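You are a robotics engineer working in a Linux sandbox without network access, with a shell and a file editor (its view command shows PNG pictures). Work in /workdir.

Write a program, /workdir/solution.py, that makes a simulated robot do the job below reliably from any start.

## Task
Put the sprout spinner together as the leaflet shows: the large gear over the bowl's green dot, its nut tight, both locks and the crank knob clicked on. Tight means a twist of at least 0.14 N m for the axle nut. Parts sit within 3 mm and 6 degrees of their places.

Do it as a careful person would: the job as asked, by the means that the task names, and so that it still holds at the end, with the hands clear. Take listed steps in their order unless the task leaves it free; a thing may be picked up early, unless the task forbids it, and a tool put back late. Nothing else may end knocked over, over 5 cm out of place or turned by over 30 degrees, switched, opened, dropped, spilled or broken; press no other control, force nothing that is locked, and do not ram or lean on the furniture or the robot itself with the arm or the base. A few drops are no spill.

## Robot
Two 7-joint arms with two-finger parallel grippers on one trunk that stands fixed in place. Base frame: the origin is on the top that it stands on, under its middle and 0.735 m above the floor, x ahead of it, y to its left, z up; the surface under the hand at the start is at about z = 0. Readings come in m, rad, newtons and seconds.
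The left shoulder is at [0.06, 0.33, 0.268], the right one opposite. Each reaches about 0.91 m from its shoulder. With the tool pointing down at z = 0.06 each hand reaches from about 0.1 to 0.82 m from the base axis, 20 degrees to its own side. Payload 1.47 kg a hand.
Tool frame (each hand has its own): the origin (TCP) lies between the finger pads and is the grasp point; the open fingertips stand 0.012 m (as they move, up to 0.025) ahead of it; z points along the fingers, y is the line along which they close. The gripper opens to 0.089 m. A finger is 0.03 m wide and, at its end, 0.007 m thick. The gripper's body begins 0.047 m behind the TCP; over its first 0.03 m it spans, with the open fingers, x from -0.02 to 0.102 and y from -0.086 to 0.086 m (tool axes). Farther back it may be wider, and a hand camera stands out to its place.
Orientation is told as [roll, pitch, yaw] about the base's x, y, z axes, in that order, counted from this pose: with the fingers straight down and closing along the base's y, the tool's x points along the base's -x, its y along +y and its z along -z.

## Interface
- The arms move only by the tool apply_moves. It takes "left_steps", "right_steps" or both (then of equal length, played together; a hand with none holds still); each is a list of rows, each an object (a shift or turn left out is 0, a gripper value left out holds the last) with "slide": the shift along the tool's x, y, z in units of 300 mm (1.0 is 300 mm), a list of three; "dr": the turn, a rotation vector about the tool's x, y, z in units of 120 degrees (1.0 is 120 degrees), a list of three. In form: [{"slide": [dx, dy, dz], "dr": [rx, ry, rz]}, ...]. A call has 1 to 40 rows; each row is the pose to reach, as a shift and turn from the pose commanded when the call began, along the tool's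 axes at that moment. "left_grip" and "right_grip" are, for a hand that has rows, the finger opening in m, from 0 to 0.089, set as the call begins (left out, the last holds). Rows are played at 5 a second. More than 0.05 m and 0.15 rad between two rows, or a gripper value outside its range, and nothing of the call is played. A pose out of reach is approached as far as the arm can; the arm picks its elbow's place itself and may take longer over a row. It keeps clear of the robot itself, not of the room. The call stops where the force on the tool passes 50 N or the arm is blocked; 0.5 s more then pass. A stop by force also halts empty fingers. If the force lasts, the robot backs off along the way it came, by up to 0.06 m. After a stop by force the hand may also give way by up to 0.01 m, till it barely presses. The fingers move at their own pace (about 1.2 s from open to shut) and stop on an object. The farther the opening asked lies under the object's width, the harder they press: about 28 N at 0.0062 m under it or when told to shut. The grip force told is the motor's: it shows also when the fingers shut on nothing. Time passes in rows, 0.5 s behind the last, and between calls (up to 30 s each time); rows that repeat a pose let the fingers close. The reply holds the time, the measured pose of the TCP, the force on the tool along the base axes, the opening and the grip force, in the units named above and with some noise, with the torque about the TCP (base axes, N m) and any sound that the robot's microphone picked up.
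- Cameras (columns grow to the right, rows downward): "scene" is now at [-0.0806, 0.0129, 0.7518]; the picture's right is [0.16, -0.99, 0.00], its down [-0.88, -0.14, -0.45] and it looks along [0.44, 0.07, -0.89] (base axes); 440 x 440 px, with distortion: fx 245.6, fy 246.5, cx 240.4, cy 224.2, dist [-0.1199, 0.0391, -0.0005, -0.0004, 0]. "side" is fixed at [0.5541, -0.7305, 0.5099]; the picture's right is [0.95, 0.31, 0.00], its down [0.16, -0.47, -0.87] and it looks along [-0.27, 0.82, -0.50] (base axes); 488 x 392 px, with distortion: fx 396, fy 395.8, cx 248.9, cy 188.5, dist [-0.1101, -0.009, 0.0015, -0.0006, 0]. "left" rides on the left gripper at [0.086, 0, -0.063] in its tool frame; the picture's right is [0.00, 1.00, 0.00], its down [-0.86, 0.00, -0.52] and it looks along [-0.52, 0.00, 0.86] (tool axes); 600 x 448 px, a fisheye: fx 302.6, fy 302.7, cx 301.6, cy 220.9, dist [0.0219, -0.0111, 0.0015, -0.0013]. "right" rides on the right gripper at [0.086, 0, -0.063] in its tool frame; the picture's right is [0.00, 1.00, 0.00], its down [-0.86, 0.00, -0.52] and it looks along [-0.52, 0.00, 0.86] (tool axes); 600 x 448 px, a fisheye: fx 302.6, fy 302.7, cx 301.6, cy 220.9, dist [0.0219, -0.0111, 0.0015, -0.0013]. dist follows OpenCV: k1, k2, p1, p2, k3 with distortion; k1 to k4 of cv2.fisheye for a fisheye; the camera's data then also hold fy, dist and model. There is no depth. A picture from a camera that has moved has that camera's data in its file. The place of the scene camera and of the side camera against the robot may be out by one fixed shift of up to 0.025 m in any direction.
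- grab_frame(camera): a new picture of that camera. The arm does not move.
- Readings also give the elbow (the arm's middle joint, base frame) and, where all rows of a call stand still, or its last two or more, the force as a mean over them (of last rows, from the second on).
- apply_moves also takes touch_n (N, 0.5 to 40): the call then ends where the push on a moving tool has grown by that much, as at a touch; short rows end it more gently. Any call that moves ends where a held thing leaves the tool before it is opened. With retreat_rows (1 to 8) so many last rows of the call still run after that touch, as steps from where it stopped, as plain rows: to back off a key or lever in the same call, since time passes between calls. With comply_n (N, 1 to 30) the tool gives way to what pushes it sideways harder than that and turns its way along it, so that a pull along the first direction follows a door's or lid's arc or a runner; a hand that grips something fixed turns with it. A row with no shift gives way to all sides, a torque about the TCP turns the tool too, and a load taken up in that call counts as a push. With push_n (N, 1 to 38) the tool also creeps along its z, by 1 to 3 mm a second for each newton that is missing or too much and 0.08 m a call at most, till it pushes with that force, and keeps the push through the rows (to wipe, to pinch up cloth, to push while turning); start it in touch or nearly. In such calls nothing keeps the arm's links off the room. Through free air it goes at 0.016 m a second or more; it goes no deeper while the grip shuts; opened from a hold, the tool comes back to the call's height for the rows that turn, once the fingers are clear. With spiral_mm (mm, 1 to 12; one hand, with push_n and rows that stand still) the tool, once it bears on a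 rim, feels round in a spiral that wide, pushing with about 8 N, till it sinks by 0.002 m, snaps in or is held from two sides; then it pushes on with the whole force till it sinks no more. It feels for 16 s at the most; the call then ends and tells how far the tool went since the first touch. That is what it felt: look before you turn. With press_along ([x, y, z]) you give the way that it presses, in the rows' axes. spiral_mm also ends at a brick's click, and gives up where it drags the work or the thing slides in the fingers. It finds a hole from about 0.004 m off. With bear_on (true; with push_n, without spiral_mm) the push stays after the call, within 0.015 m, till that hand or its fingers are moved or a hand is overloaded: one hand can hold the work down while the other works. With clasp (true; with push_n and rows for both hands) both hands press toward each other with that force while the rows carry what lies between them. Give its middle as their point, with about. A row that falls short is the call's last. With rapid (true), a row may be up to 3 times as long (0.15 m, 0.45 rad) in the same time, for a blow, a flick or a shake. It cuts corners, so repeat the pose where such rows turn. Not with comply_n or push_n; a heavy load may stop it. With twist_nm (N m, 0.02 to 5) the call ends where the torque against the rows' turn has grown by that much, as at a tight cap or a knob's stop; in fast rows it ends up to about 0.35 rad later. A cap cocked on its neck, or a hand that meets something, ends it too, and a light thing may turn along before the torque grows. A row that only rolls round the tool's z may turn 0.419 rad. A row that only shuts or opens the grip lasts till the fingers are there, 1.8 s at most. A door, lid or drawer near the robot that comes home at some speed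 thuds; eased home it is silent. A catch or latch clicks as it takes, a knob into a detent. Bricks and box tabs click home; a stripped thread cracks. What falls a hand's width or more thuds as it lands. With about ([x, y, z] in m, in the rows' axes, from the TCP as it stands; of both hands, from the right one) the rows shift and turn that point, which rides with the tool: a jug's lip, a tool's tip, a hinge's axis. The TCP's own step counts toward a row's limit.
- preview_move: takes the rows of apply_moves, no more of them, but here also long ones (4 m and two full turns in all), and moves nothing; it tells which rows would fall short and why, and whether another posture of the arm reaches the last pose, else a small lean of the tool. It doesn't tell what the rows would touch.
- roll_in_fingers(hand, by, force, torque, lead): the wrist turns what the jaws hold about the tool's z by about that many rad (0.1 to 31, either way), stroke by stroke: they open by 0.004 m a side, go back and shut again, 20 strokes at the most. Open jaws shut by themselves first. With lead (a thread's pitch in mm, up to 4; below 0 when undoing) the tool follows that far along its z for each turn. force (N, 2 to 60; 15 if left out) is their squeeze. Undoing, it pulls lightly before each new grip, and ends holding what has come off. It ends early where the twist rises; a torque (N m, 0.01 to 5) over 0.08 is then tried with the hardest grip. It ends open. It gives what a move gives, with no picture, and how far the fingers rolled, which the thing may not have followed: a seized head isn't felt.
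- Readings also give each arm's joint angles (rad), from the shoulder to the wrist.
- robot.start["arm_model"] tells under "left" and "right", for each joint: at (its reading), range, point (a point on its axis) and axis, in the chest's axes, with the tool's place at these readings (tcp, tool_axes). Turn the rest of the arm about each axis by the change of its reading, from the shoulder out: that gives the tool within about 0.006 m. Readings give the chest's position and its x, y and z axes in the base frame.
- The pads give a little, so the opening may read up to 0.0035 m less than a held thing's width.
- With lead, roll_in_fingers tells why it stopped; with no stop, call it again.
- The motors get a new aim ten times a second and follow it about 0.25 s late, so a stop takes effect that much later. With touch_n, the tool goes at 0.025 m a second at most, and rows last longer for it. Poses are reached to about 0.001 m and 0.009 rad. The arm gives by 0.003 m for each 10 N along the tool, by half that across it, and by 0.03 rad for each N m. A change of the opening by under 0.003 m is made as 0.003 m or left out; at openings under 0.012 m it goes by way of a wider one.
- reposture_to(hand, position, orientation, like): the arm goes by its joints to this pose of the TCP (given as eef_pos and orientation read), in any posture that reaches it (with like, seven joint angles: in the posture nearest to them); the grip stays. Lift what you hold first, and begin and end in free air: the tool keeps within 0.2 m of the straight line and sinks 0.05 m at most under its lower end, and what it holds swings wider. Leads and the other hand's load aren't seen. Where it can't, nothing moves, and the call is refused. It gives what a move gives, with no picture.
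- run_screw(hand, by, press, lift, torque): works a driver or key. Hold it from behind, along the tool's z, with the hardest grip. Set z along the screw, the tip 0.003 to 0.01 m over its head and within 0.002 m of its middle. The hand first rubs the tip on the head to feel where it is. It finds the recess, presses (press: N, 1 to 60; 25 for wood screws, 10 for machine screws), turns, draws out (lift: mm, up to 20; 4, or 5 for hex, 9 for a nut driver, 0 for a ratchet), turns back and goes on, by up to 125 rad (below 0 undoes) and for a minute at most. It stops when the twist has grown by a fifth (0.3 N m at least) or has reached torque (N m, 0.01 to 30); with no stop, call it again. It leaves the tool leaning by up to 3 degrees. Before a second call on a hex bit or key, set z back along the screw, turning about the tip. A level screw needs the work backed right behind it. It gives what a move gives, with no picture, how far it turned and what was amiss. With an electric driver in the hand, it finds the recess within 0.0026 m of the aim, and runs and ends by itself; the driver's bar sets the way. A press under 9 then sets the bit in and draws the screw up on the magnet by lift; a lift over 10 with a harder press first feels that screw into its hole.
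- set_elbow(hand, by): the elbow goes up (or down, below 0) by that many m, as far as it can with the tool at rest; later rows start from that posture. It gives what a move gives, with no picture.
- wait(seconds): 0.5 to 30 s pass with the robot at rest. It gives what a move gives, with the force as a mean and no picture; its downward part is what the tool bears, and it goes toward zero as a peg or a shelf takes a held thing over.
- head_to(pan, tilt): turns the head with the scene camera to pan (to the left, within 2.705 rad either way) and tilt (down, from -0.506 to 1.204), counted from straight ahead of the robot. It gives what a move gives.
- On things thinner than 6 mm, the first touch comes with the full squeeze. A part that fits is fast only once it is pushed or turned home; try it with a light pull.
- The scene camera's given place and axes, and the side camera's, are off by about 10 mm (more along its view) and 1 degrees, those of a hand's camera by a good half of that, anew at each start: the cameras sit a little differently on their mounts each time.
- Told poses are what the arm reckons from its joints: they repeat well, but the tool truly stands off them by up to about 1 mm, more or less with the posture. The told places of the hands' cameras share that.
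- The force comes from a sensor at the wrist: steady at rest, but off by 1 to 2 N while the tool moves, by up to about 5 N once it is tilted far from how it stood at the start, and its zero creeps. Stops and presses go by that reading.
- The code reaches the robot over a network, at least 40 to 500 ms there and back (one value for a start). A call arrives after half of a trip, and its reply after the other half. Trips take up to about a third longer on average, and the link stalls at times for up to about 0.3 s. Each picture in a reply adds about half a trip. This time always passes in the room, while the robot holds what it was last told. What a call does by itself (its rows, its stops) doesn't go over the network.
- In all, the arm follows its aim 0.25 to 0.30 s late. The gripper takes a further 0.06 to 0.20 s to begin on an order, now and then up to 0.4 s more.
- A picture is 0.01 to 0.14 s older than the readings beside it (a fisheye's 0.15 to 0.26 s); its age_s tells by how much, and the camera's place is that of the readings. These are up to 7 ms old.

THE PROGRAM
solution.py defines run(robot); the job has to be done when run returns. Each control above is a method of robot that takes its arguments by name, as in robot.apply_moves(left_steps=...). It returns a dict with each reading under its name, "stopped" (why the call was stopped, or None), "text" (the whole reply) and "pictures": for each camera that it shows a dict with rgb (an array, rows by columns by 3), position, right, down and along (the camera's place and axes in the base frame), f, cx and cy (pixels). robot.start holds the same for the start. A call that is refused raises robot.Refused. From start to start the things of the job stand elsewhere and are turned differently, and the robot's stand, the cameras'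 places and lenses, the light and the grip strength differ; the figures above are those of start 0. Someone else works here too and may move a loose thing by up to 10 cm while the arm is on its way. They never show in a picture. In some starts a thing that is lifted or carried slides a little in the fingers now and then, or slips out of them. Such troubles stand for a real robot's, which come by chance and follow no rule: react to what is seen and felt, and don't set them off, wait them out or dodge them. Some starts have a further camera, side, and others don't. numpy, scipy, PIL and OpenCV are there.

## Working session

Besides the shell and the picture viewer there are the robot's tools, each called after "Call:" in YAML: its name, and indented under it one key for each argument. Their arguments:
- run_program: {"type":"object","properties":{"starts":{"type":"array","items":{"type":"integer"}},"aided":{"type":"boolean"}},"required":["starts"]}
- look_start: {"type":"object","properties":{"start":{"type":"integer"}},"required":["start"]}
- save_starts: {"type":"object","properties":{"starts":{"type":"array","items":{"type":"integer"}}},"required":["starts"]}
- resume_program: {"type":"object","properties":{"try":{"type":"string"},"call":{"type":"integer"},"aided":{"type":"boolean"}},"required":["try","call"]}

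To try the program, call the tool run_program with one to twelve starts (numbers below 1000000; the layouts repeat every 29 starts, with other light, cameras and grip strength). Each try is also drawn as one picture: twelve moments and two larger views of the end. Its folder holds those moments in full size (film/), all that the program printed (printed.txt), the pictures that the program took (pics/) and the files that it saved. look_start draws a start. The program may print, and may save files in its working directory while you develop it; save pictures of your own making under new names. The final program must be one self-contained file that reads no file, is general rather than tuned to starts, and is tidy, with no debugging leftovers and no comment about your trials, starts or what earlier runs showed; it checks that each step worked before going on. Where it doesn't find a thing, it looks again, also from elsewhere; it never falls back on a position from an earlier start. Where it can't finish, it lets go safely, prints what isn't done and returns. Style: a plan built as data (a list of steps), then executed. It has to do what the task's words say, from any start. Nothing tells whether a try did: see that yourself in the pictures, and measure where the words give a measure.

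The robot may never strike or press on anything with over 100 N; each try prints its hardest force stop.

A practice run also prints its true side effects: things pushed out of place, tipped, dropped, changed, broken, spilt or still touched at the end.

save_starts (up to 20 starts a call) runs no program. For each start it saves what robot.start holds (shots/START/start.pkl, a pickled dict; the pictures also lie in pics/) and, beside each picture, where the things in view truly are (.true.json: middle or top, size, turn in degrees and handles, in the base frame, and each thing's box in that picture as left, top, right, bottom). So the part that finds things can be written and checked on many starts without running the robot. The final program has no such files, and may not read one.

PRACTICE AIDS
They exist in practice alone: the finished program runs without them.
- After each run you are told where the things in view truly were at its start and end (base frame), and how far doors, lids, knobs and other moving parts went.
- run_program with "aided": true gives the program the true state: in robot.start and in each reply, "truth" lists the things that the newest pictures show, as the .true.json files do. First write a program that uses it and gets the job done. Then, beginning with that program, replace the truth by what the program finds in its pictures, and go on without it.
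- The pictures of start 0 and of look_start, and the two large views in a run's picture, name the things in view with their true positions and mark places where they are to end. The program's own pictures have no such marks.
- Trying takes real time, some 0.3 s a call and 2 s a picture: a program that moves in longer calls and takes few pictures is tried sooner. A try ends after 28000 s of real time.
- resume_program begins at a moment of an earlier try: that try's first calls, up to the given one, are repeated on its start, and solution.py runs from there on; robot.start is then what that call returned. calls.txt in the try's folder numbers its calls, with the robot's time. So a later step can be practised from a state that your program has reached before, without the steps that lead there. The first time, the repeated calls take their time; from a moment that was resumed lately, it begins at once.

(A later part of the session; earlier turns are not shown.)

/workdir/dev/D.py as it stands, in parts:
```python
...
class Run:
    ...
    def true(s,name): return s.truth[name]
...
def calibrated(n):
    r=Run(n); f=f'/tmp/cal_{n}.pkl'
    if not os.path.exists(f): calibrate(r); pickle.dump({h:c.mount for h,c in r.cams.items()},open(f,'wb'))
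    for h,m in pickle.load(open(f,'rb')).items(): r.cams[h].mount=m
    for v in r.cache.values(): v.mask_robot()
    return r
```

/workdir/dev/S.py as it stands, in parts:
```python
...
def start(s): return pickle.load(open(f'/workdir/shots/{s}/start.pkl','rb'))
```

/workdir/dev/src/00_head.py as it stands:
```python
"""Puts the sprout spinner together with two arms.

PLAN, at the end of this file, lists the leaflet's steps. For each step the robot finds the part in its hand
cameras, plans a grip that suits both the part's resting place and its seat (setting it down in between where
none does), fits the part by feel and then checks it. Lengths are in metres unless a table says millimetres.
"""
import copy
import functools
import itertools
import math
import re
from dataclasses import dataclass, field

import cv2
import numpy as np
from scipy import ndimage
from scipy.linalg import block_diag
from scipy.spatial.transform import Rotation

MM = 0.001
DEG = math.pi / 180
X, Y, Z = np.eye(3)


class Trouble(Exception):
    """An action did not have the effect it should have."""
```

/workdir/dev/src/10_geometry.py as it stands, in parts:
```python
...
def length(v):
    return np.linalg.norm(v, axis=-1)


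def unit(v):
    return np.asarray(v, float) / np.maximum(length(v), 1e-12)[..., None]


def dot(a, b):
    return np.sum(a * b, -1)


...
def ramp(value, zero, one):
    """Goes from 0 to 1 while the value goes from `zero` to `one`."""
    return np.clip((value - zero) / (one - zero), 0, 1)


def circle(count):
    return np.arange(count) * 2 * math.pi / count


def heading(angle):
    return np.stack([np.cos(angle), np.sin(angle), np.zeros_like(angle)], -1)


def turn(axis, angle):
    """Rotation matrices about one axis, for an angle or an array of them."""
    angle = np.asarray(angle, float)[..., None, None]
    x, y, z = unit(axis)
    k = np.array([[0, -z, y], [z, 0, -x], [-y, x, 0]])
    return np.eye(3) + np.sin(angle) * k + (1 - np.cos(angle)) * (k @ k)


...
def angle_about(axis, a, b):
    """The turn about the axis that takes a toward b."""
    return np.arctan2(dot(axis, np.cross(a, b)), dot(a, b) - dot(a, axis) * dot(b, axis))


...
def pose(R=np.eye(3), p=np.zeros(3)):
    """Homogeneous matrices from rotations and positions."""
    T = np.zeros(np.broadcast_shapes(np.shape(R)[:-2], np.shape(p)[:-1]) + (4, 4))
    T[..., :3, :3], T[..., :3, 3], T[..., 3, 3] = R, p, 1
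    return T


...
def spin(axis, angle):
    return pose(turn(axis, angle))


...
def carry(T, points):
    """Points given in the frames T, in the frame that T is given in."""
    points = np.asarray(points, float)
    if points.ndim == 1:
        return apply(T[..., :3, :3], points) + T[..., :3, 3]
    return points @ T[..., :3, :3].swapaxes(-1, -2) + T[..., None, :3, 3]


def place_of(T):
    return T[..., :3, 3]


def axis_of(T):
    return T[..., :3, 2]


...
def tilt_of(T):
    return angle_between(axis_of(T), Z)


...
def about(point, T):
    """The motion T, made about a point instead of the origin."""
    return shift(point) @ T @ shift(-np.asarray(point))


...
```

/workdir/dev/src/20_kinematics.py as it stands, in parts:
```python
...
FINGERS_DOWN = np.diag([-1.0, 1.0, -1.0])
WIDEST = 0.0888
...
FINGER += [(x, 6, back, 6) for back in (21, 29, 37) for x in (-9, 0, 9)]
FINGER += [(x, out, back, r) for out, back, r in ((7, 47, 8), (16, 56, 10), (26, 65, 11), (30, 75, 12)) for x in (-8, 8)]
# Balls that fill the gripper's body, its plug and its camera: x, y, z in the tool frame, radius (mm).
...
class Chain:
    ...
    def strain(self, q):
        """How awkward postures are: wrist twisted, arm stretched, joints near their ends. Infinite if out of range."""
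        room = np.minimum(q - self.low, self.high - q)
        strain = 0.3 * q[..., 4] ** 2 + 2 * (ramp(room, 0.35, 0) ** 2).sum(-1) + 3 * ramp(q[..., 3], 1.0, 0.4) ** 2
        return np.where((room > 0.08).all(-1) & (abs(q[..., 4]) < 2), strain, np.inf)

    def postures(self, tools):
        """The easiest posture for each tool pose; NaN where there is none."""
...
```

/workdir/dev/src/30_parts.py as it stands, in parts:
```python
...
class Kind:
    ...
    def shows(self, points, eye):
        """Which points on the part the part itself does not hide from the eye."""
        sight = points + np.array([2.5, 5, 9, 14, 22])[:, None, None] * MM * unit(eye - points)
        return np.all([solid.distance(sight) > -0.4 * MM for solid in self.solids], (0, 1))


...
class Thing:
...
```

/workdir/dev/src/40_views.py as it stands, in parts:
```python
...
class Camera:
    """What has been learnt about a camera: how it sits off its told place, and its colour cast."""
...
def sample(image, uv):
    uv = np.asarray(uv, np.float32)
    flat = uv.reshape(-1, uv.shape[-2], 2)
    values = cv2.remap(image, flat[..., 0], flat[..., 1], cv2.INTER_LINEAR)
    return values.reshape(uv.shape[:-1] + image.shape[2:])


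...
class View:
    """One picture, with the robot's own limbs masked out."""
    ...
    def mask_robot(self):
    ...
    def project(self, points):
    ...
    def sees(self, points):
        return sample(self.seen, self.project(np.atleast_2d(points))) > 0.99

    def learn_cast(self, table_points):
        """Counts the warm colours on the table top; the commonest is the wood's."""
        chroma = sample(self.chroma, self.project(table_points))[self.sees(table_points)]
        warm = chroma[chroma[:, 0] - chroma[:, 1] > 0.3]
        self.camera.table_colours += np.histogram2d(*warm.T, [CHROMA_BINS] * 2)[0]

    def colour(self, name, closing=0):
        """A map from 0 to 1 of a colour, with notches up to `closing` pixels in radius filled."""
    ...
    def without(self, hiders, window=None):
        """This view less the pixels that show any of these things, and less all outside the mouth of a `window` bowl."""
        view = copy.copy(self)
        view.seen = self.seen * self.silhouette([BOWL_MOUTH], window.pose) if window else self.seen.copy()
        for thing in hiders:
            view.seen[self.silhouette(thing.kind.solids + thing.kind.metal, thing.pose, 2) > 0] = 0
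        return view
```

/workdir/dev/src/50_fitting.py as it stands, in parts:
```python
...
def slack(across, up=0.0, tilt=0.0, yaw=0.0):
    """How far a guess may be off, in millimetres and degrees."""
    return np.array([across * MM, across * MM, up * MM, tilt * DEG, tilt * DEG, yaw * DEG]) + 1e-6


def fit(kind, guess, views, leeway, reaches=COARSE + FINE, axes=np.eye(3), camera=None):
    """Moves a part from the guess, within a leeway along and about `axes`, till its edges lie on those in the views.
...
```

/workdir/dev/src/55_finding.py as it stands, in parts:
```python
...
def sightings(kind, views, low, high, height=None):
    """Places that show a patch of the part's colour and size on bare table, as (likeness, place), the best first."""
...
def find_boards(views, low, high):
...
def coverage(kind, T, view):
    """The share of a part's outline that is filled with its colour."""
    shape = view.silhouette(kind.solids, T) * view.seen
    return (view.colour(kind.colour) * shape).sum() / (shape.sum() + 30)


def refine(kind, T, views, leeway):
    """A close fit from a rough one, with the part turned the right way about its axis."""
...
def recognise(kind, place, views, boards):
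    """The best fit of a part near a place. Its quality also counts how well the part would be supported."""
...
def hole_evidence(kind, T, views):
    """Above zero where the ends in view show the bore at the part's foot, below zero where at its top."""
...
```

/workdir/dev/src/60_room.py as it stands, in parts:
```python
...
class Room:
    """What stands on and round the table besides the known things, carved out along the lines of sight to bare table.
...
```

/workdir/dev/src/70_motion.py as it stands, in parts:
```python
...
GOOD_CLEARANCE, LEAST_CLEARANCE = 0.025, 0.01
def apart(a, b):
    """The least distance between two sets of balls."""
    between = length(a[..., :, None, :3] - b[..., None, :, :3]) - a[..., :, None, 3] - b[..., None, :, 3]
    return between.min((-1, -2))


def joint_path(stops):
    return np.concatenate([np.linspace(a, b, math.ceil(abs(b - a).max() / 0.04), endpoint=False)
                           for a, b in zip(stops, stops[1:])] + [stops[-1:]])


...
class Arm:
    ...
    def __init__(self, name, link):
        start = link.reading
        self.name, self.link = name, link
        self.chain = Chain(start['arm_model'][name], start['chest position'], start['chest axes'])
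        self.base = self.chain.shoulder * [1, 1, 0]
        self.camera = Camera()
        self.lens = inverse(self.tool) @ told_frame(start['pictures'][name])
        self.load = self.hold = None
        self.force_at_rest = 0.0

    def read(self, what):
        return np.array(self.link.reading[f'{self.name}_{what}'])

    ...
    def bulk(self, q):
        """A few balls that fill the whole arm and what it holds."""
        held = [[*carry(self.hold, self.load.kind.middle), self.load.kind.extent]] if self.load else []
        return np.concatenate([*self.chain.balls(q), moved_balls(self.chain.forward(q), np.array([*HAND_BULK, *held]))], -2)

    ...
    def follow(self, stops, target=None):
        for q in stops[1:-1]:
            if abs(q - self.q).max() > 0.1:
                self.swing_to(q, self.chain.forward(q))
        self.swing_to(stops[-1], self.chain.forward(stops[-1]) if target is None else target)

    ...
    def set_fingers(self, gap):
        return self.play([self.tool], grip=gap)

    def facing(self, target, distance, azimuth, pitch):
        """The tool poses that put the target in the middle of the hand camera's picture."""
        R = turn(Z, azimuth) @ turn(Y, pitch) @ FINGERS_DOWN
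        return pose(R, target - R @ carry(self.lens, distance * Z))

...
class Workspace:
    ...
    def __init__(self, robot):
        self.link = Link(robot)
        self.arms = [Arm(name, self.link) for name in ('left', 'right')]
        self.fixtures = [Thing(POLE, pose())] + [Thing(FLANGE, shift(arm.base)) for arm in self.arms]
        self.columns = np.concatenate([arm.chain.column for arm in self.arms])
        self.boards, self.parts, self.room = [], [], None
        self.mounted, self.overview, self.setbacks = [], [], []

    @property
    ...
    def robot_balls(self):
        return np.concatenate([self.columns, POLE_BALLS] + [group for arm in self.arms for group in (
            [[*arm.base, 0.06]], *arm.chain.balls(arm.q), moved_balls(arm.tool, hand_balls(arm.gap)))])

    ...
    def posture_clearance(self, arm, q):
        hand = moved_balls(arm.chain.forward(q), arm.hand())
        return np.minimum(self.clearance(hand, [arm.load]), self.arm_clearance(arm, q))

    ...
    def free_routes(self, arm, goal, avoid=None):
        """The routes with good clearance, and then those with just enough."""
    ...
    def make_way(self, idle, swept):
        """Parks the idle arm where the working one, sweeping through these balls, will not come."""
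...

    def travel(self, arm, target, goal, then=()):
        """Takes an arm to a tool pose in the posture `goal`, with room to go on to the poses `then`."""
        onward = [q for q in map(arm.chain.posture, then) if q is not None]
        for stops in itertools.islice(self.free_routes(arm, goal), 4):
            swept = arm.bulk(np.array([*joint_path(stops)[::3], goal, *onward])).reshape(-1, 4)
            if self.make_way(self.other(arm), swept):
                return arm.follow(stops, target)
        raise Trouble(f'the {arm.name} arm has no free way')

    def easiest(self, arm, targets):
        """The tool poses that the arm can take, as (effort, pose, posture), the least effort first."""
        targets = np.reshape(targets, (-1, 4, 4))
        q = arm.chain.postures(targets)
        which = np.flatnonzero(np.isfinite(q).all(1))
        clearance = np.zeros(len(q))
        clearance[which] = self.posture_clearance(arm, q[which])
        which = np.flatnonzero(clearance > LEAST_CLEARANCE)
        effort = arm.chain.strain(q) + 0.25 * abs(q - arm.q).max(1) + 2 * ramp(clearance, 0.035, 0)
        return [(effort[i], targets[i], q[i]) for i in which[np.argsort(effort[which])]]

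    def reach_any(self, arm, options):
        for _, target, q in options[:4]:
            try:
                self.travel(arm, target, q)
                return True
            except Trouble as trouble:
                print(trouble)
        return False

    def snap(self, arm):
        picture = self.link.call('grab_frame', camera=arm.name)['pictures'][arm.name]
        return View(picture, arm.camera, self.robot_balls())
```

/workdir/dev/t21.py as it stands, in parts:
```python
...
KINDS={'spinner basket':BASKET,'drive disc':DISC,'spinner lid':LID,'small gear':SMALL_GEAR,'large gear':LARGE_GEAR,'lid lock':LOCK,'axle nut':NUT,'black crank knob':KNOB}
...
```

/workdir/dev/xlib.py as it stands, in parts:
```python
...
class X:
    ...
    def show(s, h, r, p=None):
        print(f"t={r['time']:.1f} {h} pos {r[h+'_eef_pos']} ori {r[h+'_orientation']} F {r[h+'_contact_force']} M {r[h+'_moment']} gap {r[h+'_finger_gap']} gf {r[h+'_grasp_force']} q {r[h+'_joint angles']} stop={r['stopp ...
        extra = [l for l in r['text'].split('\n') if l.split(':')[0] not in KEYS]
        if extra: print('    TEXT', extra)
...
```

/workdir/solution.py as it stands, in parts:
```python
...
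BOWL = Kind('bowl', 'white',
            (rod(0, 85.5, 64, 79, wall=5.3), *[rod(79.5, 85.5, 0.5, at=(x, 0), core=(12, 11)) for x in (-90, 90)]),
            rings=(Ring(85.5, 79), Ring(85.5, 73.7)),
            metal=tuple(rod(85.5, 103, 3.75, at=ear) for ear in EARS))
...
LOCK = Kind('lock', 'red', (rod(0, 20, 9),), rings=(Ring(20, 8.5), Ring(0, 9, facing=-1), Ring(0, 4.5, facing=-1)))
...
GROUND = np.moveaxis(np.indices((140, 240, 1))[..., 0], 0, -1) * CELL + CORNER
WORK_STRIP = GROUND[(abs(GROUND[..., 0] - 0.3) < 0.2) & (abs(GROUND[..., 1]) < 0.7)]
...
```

View /workdir/view/m.png

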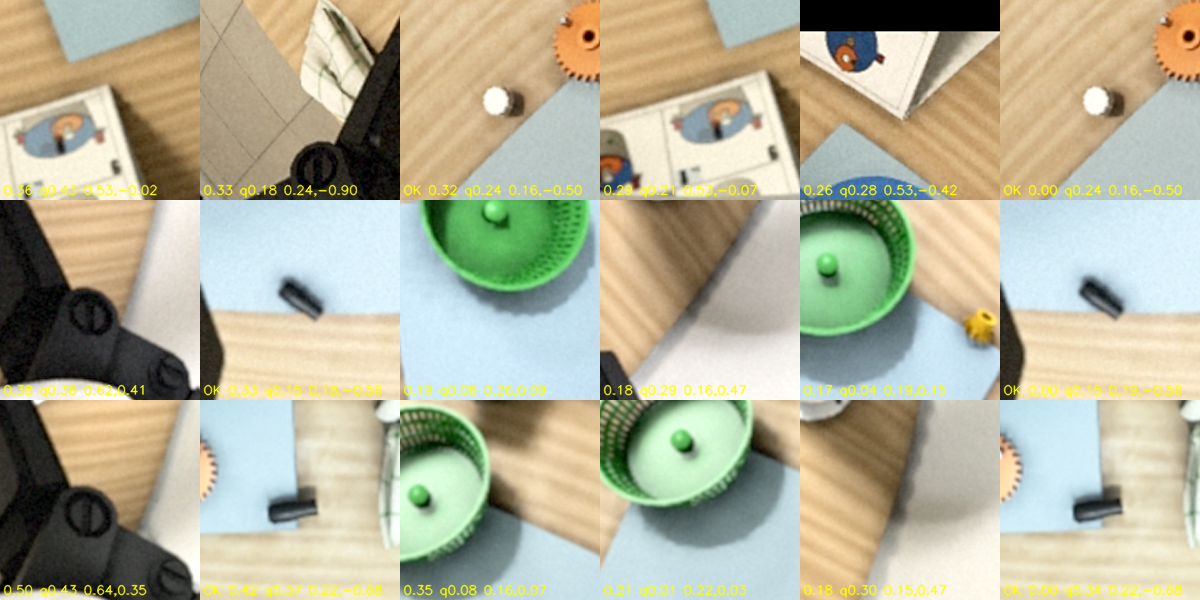

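```bash
cd /workdir/dev; python - <<'E'
def sub(p,a,b,n=1):
    s=open(p).read(); assert s.count(a)>=1,(p,a); open(p,'w').write(s.replace(a,b,n))
sub('src/20_kinematics.py',"for out, back, r in ((7, 47, 8), (16, 56, 10), (26, 65, 11), (30, 75, 12)) for x in (-8, 8)]","for out, back, r in ((9, 45, 9), (17, 55, 10), (26, 65, 11), (30, 75, 12)) for x in (-9, 9)]")
sub('src/70_motion.py',"""        return pose(R, target - R @ carry(self.lens, distance * Z))""","""        return pose(R, target - R @ carry(self.lens, distance * Z)).reshape(-1, 4, 4)""")
sub('src/70_motion.py','''        """The tool poses that the arm can take, as (effort, pose, posture), the least effort first."""
        targets = np.reshape(targets, (-1, 4, 4))
        q = arm.chain.postures(targets)
        which = np.flatnonzero(np.isfinite(q).all(1))
        clearance = np.zeros(len(q))
        clearance[which] = self.posture_clearance(arm, q[which])
        which = np.flatnonzero(clearance > LEAST_CLEARANCE)
        effort = arm.chain.strain(q) + 0.25 * abs(q - arm.q).max(1) + 2 * ramp(clearance, 0.035, 0)
        return [(effort[i], targets[i], q[i]) for i in which[np.argsort(effort[which])]]

    def reach_any(self, arm, options):
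        for _, target, q in options[:4]:
            try:
                self.travel(arm, target, q)
                return True
            except Trouble as trouble:
                print(trouble)
        return False
''','''XXX''')
s=open('src/70_motion.py').read()
a=s.index("    def travel(self"); b=s.index("    def snap(self")
s=s[:a]+'''    def travel(self, arm, target, then=()):
        """Takes an arm to a tool pose, with room to go on to the poses `then`. A pose that it fails at is remembered."""
        self.setbacks.append((arm, target))
        goal, *onward = arm.chain.postures(np.array([target, *then]))
        if not np.isfinite([goal, *onward]).all():
            raise Trouble(f'the {arm.name} arm does not reach there')
        for stops in itertools.islice(self.free_routes(arm, goal), 4):
            swept = arm.bulk(np.array([*joint_path(stops)[::3], goal, *onward])).reshape(-1, 4)
            if self.make_way(self.other(arm), swept):
                arm.follow(stops, target)
                self.setbacks.pop()
                return
        raise Trouble(f'the {arm.name} arm has no free way')

    def misgivings(self, arm, tools):
        """A cost for tool poses that resemble those at which the arm has failed."""
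        cost = np.zeros(len(tools))
        for _, failed in filter(lambda setback: setback[0] is arm, self.setbacks):
            cost += 3 * np.exp(-(length(place_of(tools - failed)) / 0.1) ** 2 - ((tools - failed)[:, :3, :3] ** 2).sum((1, 2)))
        return cost

    def effort(self, arm, tools):
        """A cost for bringing the arm to each of these tool poses; infinite where it cannot be there."""
        def posture_cost(q):
            room = tightness(self.posture_clearance(arm, q), 1.5 * LEAST_CLEARANCE, 0.04)
            return arm.chain.strain(q) + 0.25 * abs(q - arm.q).max(1) + 2 * room

        return screened(arm.chain.postures(tools), arm.chain.strain, posture_cost) + self.misgivings(arm, tools)

    def reach_best(self, options):
        """Takes an arm to the cheapest that it can get to of some tool poses, given as (arm, poses, costs)."""
        choices = [(arm, tools, costs + self.effort(arm, tools) - self.misgivings(arm, tools)) for arm, tools, costs in options]
        for _ in range(4):
            ranked = [(arm, tools, costs + self.misgivings(arm, tools)) for arm, tools, costs in choices]
            arm, tools, costs = min(ranked, key=lambda choice: choice[2].min())
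            if np.isfinite(costs.min()):
                with contextlib.suppress(Trouble):
                    self.travel(arm, tools[costs.argmin()])
                    return arm
        raise Trouble('no arm gets to where it is needed')

'''+s[b:]
s=s.replace('''def joint_path(stops):''','''def tightness(clearance, least, good):
    """A cost from 0 at a good clearance to 1 at the least that will do, and infinite below that."""
    return np.where(clearance < least, np.inf, ramp(clearance, good, least))


def screened(options, *tests):
    """The sum of the costs that the tests give, each test seeing only the options that are still possible."""
    cost = np.zeros(len(options))
    for test in tests:
        possible = np.isfinite(cost)
        if possible.any():
            cost[possible] += test(options[possible])
    return cost


def joint_path(stops):''')
open('src/70_motion.py','w').write(s)
sub('src/70_motion.py',"""            room = tightness(self.posture_clearance(arm, q), 1.5 * LEAST_CLEARANCE, 0.04)
            return arm.chain.strain(q) + 0.25 * abs(q - arm.q).max(1) + 2 * room

        return screened(arm.chain.postures(tools), arm.chain.strain, posture_cost) + self.misgivings(arm, tools)
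""","""            return 0.25 * abs(q - arm.q).max(1) + 2 * tightness(self.posture_clearance(arm, q), 1.5 * LEAST_CLEARANCE, 0.04)

        return screened(arm.chain.postures(tools), arm.chain.strain, posture_cost)
""")
sub('src/70_motion.py',"costs + self.effort(arm, tools) - self.misgivings(arm, tools))","costs + self.effort(arm, tools))")
sub('src/00_head.py',"import copy\n","import contextlib\nimport copy\n")
E
cat > src/80_looking.py <<'E'
# ---------------------------------------------------------------- looking

TABLE_LOW, TABLE_HIGH = np.array([0.02, -1.05]), np.array([0.66, 1.05])
SURE, PLAUSIBLE = 0.42, 0.27
STRAIGHT_DOWN = 0.54
SEARCH_RADIUS = 0.13


def from_above(directions):
    return 2 * ramp(directions[:, 2], 0.99, 0.8) + 3 * ramp(directions[:, 2], 0.8, 0.5)


def from_aside(views, point, elevation=52 * DEG):
    """A cost for directions of view that prefers a slant and a new side."""
    def cost(directions):
        nearest = np.max([directions @ unit(view.eye - point) for view in views], 0)
        return 3 * abs(np.arcsin(directions[:, 2]) - elevation) + 6 * ramp(nearest, math.cos(40 * DEG), math.cos(15 * DEG))
    return cost


def from_near(direction):
    return lambda directions: 8 * (1 - directions @ unit(direction))


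def look_at(space, point, distance, preference, thing=None):
    """A picture of a point from whichever free hand gets one most easily, with a `preference` for where from."""
    options = []
    for arm, farther in itertools.product([arm for arm in space.arms if not arm.load], (0, 0.05, 0.11)):
        tools = arm.facing(point, distance + farther, circle(18)[:, None], STRAIGHT_DOWN + 0.27 * np.arange(-3, 3))
        directions = unit(place_of(tools @ arm.lens) - point)
        sight = point + directions[:, None] * np.linspace(0.03, distance, 12)[:, None]
        sight = np.concatenate([sight, np.zeros(sight.shape[:-1] + (1,))], -1)
        free = np.minimum(space.clearance(sight, [thing]), apart(sight, space.columns))
        options.append((arm, tools, preference(directions) + 15 * farther + 3 * ramp(free, 0.012, 0)))
    return space.snap(space.reach_best(options))


def view_of(space, thing, view):
    """The view less all that may hide the thing: parts mounted after it, and others that are nearer to the camera."""
    below = space.mounted[:space.mounted.index(thing) + 1] if thing in space.mounted else [thing]
    hiders = [other for other in space.parts if other not in below and (
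        other in space.mounted and thing in space.mounted or length(other.middle - view.eye) < length(thing.middle - view.eye))]
    bowl = next((other for other in below if other.kind is BOWL), None)
    return view.without(hiders, bowl if bowl is not thing and thing.middle[2] < BOWL.height + 0.01 else None)


def look_twice(space, thing):
    """A picture of a thing from above and one from aside."""
    distance = 0.15 + 0.6 * thing.kind.radius
    views = [look_at(space, thing.middle, distance, from_above, thing)]
    return views + [look_at(space, thing.middle, distance, from_aside(views, thing.middle), thing)]


def photograph_table(space):
    """Overlapping pictures of the whole table, taken from the hands."""
    span, views = GROUND[space.room.table][:, 1], []
    for aside in (0.42, 0.2, 0, -0.2, -0.42):
        point = np.array([0.33, (span.min() + span.max()) / 2 + aside, 0])
        azimuths = (np.arange(-40, 41, 20) + np.array([[0], [180]])).reshape(-1, 1) * DEG
        options = [(arm, arm.facing(point, 0.44, azimuths, np.array([0.4, STRAIGHT_DOWN])), 0) for arm in space.arms]
        with contextlib.suppress(Trouble):
            views.append(space.snap(space.reach_best(options)))
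            views[-1].learn_cast(WORK_STRIP)
    if len(views) < 3:
        raise Trouble('the hands get too few pictures of the table')
    return views


def nearest_views(views, point):
    return sorted(views, key=lambda view: length(view.eye - point) + 1 - view.sees(point + 0.03 * heading(circle(8))).mean())


def take_stock(space, kinds, known):
    """Rough poses of loose parts in the pictures of the whole table, leaving out those that do not show."""
    things = []
    for kind in kinds:
        views = [view.without(known + things) for view in space.overview]
        candidates = [(likeness * ramp(space.room.distance(place[None])[0], -0.012, 0.025) if kind.small else likeness, place)
                      for likeness, place in sightings(kind, views, TABLE_LOW, TABLE_HIGH)[:12]]
        candidates = [(likeness * 0.2 ** sum(length((place - empty)[:2]) < 0.03 for empty in space.empty_places), place)
                      for likeness, place in candidates]
        candidates.sort(key=lambda candidate: -candidate[0])
        fits = [(likeness, recognise(kind, place, nearest_views(views, place)[:1], space.boards))
                for likeness, place in candidates[:4] if likeness > 0.3 * candidates[0][0]]
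        if fits:
            things.append(Thing(kind, max(fits, key=lambda pair: pair[0] * pair[1].quality ** 0.7)[1].pose))
    return things


def chart_table(space):
    """Lists the boards and the loose parts anew from the pictures of the whole table, and charts what else stands there."""
    wanted = list(PARTS)
    for thing in space.mounted:
        wanted.remove(thing.kind)
    space.boards = find_boards(space.overview, TABLE_LOW, TABLE_HIGH)
    space.parts = space.mounted + take_stock(space, [kind for kind in wanted if not kind.small], space.mounted)
    space.room = Room(space.overview, space.parts + space.boards, 0.01)
    space.parts += take_stock(space, [kind for kind in wanted if kind.small], space.parts)


def first_look(space):
    """Charts the room from the pictures at the start, and then the table from the hands."""
    cameras = {arm.name: arm.camera for arm in space.arms}
    views = [View(picture, cameras.get(name) or Camera(), space.start_balls)
             for name, picture in space.link.robot.start['pictures'].items()]
    for view in views:
        view.learn_cast(WORK_STRIP)
    space.room = Room(views, [], 0.04)
    for arm in space.arms:
        arm.set_fingers(WIDEST)
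    space.overview = photograph_table(space)
    chart_table(space)


def calibrate(space, arm, bowl):
    """Learns how a hand's camera sits on its mount, from pictures of the bowl taken while the hand turns above it."""
    out = (bowl.middle - arm.base) * [1, 1, 0]
    place = arm.base + unit(out) * np.clip(length(out), 0.3, 0.6) + 0.215 * Z
    azimuths = angle_about(Z, X, -out) + np.array([-2.3, -0.77, 0.77, 2.3]) * np.sign(arm.q[6] or 1)
    stops = [pose(turn(Z, azimuth + np.array([0, -0.2, 0.2])) @ FINGERS_DOWN, place) for azimuth in azimuths]
    views = []
    for tools in stops + [arm.facing(place_of(bowl.pose) + BOWL.height * Z, 0.17, circle(12), STRAIGHT_DOWN)]:
        with contextlib.suppress(Trouble):
            views.append(space.snap(space.reach_best([(arm, tools, 0)])))
    far = [view for view in space.overview if view.camera is arm.camera]
    for group, reaches in ((views, (16, 12, 8, 6, 5)), (views + far, (3, 2, 2, 1.5))):
        bowl.pose = fit(BOWL, bowl.pose, group, slack(8, 0, 0, 5), reaches, camera=arm.camera).pose
        for view in views + far:
            view.mask_robot()
    if sum(fit(BOWL, bowl.pose, [view], slack(0.1), (2,)).quality > PLAUSIBLE for view in views) < max(3, len(views) - 1):
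        raise Trouble(f'the {arm.name} camera does not show the bowl where it was')


def calibrate_cameras(space):
    for arm in space.arms:
        calibrate(space, arm, next_part(space, BOWL))
    chart_table(space)


def next_part(space, kind, near=np.zeros(3)):
    things = [thing for thing in space.loose if thing.kind is kind]
    if not things:
        raise Lost(f'the {kind.name} is not in sight')
    return min(things, key=lambda thing: length(thing.middle - near))


def best_nearby(space, thing, views):
    """The best fit of a loose part where it was last seen or, failing a sure one there, anywhere near."""
    kind, middle = thing.kind, thing.middle
    if thing.bottom > 3 * BOARD_TOP or space.mounted and length((middle - space.mounted[0].middle)[:2]) < BOWL.radius:
        return refine(kind, thing.pose, [view_of(space, thing, view) for view in views], slack(3, 4, 8, 10))
    views = [view.without([other for other in space.parts if other is not thing and (
        other.kind is kind or length(other.middle - view.eye) < length(middle - view.eye))]) for view in views]
    places = [place for _, place in sightings(kind, views, middle - SEARCH_RADIUS, middle + SEARCH_RADIUS,
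                                              middle[2] + 3 * MM if kind.height < 0.05 else None)[:3]]
    places.sort(key=lambda place: length(place - middle))
    if not places or length((places[0] - middle)[:2]) > 5 * MM:
        places.insert(0, middle)
    fits = []
    for place in places:
        fits.append(recognise(kind, place, views, space.boards))
        if fits[-1].quality > SURE:
            break
    return max(fits, key=lambda found: found.quality)


def check_neighbours(space, thing, views):
    """Brings the poses of the loose parts round a thing up to date."""
    for other in space.loose:
        if other is not thing and length(other.middle - thing.middle) < 0.2:
            showing = [view for view in views if view_of(space, other, view).sees(other.middle)[0]]
            if showing and max(coverage(other.kind, other.pose, view) for view in showing) < 0.3:
                found = best_nearby(space, other, showing)
                if found.quality > SURE:
                    other.pose = found.pose


def locate(space, thing):
    """Sets a loose part's pose from close pictures."""
    kind, distance = thing.kind, 0.15 + 0.6 * thing.kind.radius
    for wider in (0, 0.1, 0):
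        views = [look_at(space, thing.middle, distance + wider, from_above, thing)]
        found = best_nearby(space, thing, views)
        if found.quality > PLAUSIBLE:
            thing.pose = found.pose
        views.append(look_at(space, thing.middle, distance, from_aside(views, thing.middle), thing))
        found = best_nearby(space, thing, views)
        if found.quality > PLAUSIBLE:
            thing.pose = found.pose
            if min(fit(kind, thing.pose, [view_of(space, thing, view)], slack(0.1), (2,)).quality for view in views) > 0.15:
                check_neighbours(space, thing, views)
                return find_open_end(space, thing, views) if kind is LOCK else None
    space.empty_places.append(thing.middle)
    raise Lost(f'the {kind.name} is not where it was seen')


def find_open_end(space, thing, views):
    """Turns a lock's pose end for end if its bore shows at the top, looking along it if neither end shows."""
    for _ in range(3):
        evidence = hole_evidence(thing.kind, thing.pose, [view_of(space, thing, view) for view in views])
        if abs(evidence) > 0.4:
            thing.pose = thing.pose @ about(thing.kind.middle, spin(X, math.pi * (evidence < 0)))
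            return
        axis, fresh = axis_of(thing.pose), from_aside(views, thing.middle, 40 * DEG)
        views.append(look_at(space, thing.middle, 0.15, lambda d: fresh(d) + 8 * (1 - abs(d @ axis)), thing))
    raise Trouble(f'the ends of the {thing.kind.name} cannot be told apart')


def find_green_dot(space):
    """Finds the bowl, with its pose turned so that the green dot is where GREEN_DOT says."""
    bowl = next_part(space, BOWL)
    locate(space, bowl)
    for T in sorted([bowl.pose, bowl.pose @ spin(Z, math.pi)], key=lambda T: carry(T, GREEN_DOT)[0]) * 2:
        spot, outward = carry(T, GREEN_DOT), -T[:3, 1]
        view = look_at(space, spot, 0.18, from_near(outward + Z), bowl).without([t for t in space.parts if t is not bowl and (
            dot(t.middle - spot, outward) > 0)])
        patch = view.project(carry(T, GREEN_DOT + np.array(list(itertools.product((-4, 0, 4), [0], (-4, 0, 4)))) * MM))
        if (sample(view.colour('green') * view.seen, patch) > 0.5).mean() > 0.4:
            bowl.pose, space.mounted = T, [bowl]
            return
    raise Trouble('the green dot does not show on either side of the bowl')
E
python - <<'E'
def sub(p,a,b,n=1):
    s=open(p).read(); assert s.count(a)>=1,(p,a); open(p,'w').write(s.replace(a,b,n))
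sub('src/00_head.py','''it should have."""
''','''it should have."""


class Lost(Trouble):
    """A part is not where it was thought to be."""
''')
sub('src/70_motion.py',"""        self.mounted, self.overview, self.setbacks = [], [], []
""","""        self.mounted, self.overview, self.setbacks, self.empty_places = [], [], [], []
        self.start_balls = self.robot_balls()
""")
E
cat > t32.py <<'E'
from t25 import *
KINDS['spinner bowl']=BOWL; NAME={v:k for k,v in KINDS.items()}
ims=[]
for n in sorted(RUNS):
    r=Run(n) if sys.argv[1]=='raw' else calibrated(n); t0=time.time(); w=r.w; w.overview=r.survey
    chart_table(w); t1=time.time()-t0
    out=[]
    for x in w.parts:
        t=min(r.true(NAME[x.kind]),key=lambda t:length(x.middle-t['centre'])); e=length((x.middle-t['centre'])[:2])*1000
        out.append(f"{x.kind.name[:5]} {e:.0f}{'!'*int(e>15)}"+(f"({tilt_of(x.pose)/DEG:.0f}/{t['tilt']})" if abs(tilt_of(x.pose)/DEG-t['tilt'])>20 and x.kind is not LOCK else ''))
    print(n,len(w.parts),' '.join(out),f'{t1:.1f}s')
E
(python t32.py raw > /tmp/o1.txt 2>&1 &); python t32.py cal; sleep 5; cat /tmp/o1.txt
```

```text
0 10 bowl 1 baske 1 lid 0 large 1 drive 1 small 0 lock 1 lock 1 nut 1 knob 1 5.3s
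1 10 bowl 1 baske 1 lid 2 large 2 drive 3 small 3 lock 3 lock 3 nut 1 knob 1 7.3s
2 10 bowl 0 baske 2 lid 3 large 2 drive 2 small 2 lock 2 lock 0 nut 6(0/180) knob 2 6.1s
3 10 bowl 2 baske 1 lid 2 large 2 drive 3 small 2(90/44) lock 1 lock 1 nut 2 knob 1 6.9s
4 10 bowl 1 baske 2 lid 1 large 5 drive 3 small 3 lock 2 lock 1 nut 1 knob 2 5.4s
5 10 bowl 2 baske 3 lid 2 large 2 drive 3 small 3 lock 2 lock 1 nut 2 knob 2 5.1s
6 10 bowl 0 baske 2 lid 0 large 0 drive 1 small 1 lock 1 lock 5 nut 1 knob 1 7.0s
7 10 bowl 1 baske 1 lid 1 large 2 drive 1 small 2 lock 0 lock 1 nut 2 knob 0 5.3s
9 10 bowl 1 baske 0 lid 1 large 1 drive 1 small 1 lock 2 lock 3 nut 1 knob 2 8.0s
11 10 bowl 1 baske 1 lid 2 large 1 drive 1 small 0 lock 0 lock 1 nut 2 knob 1 5.5s
12 10 bowl 2 baske 2 lid 2 large 2 drive 3 small 1 lock 3 lock 1 nut 2 knob 2 6.2s
16 10 bowl 1 baske 1 lid 1 large 2 drive 1 small 1(176/0) lock 1 lock 2 nut 4 knob 1 6.8s
17 10 bowl 1 baske 2 lid 1 large 1 drive 4 small 1 lock 1 lock 1 nut 1 knob 1 5.7s
22 10 bowl 1 baske 4 lid 2 large 1 drive 4 small 4 lock 1 lock 5 nut 1 knob 13(153/90) 7.1s
23 10 bowl 1 baske 9(180/10) lid 1 large 1 drive 1 small 1 lock 5 lock 1 nut 1 knob 1 7.8s
0 10 bowl 7 baske 7 lid 4 large 5(180/0) drive 9 small 8 lock 3 lock 8 nut 4 knob 2 6.0s
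1 10 bowl 9 baske 4 lid 10 large 11 drive 4 small 4 lock 5 lock 10 nut 10 knob 11 7.2s
2 10 bowl 7 baske 7 lid 9 large 7 drive 1 small 3 lock 9 lock 6 nut 13(0/180) knob 3 5.6s
3 10 bowl 7 baske 5(180/0) lid 7 large 7 drive 2 small 4(90/44) lock 5 lock 7 nut 6 knob 195! 6.9s
4 10 bowl 7 baske 9 lid 6(180/0) large 14 drive 13 small 11 lock 10 lock 13 nut 3 knob 7 6.8s
5 10 bowl 2 baske 5 lid 2 large 8 drive 6 small 5 lock 9 lock 4 nut 2 knob 3 7.0s
6 10 bowl 5 baske 5 lid 4 large 4 drive 6 small 6 lock 7 lock 9 nut 4 knob 7 7.3s
7 10 bowl 1 baske 8 lid 3(180/0) large 6 drive 7 small 6 lock 8 lock 5 nut 4 knob 3 6.5s
9 10 bowl 10 baske 10(180/0) lid 10 large 11 drive 9 small 2 lock 11 lock 6 nut 367!(90/0) knob 11 7.8s
11 10 bowl 8 baske 6 lid 6 large 4 drive 8 small 8(90/25) lock 4 lock 10 nut 6 knob 2 5.1s
12 10 bowl 4 baske 4 lid 7 large 6 drive 6 small 6(90/0) lock 5 lock 1 nut 7 knob 2 6.2s
16 10 bowl 8 baske 6 lid 2 large 5 drive 7 small 8(180/0) lock 9 lock 3 nut 1 knob 4 6.6s
17 10 bowl 3 baske 9 lid 3 large 2 drive 11 small 3 lock 12 lock 2 nut 3 knob 3 5.3s
22 10 bowl 3 baske 7 lid 2 large 3 drive 7 small 7 lock 2 lock 8 nut 4 knob 9(152/90) 7.0s
23 10 bowl 7 baske 2 lid 6 large 9(180/13) drive 1 small 2 lock 12 lock 5 nut 9 knob 10 8.1s
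```

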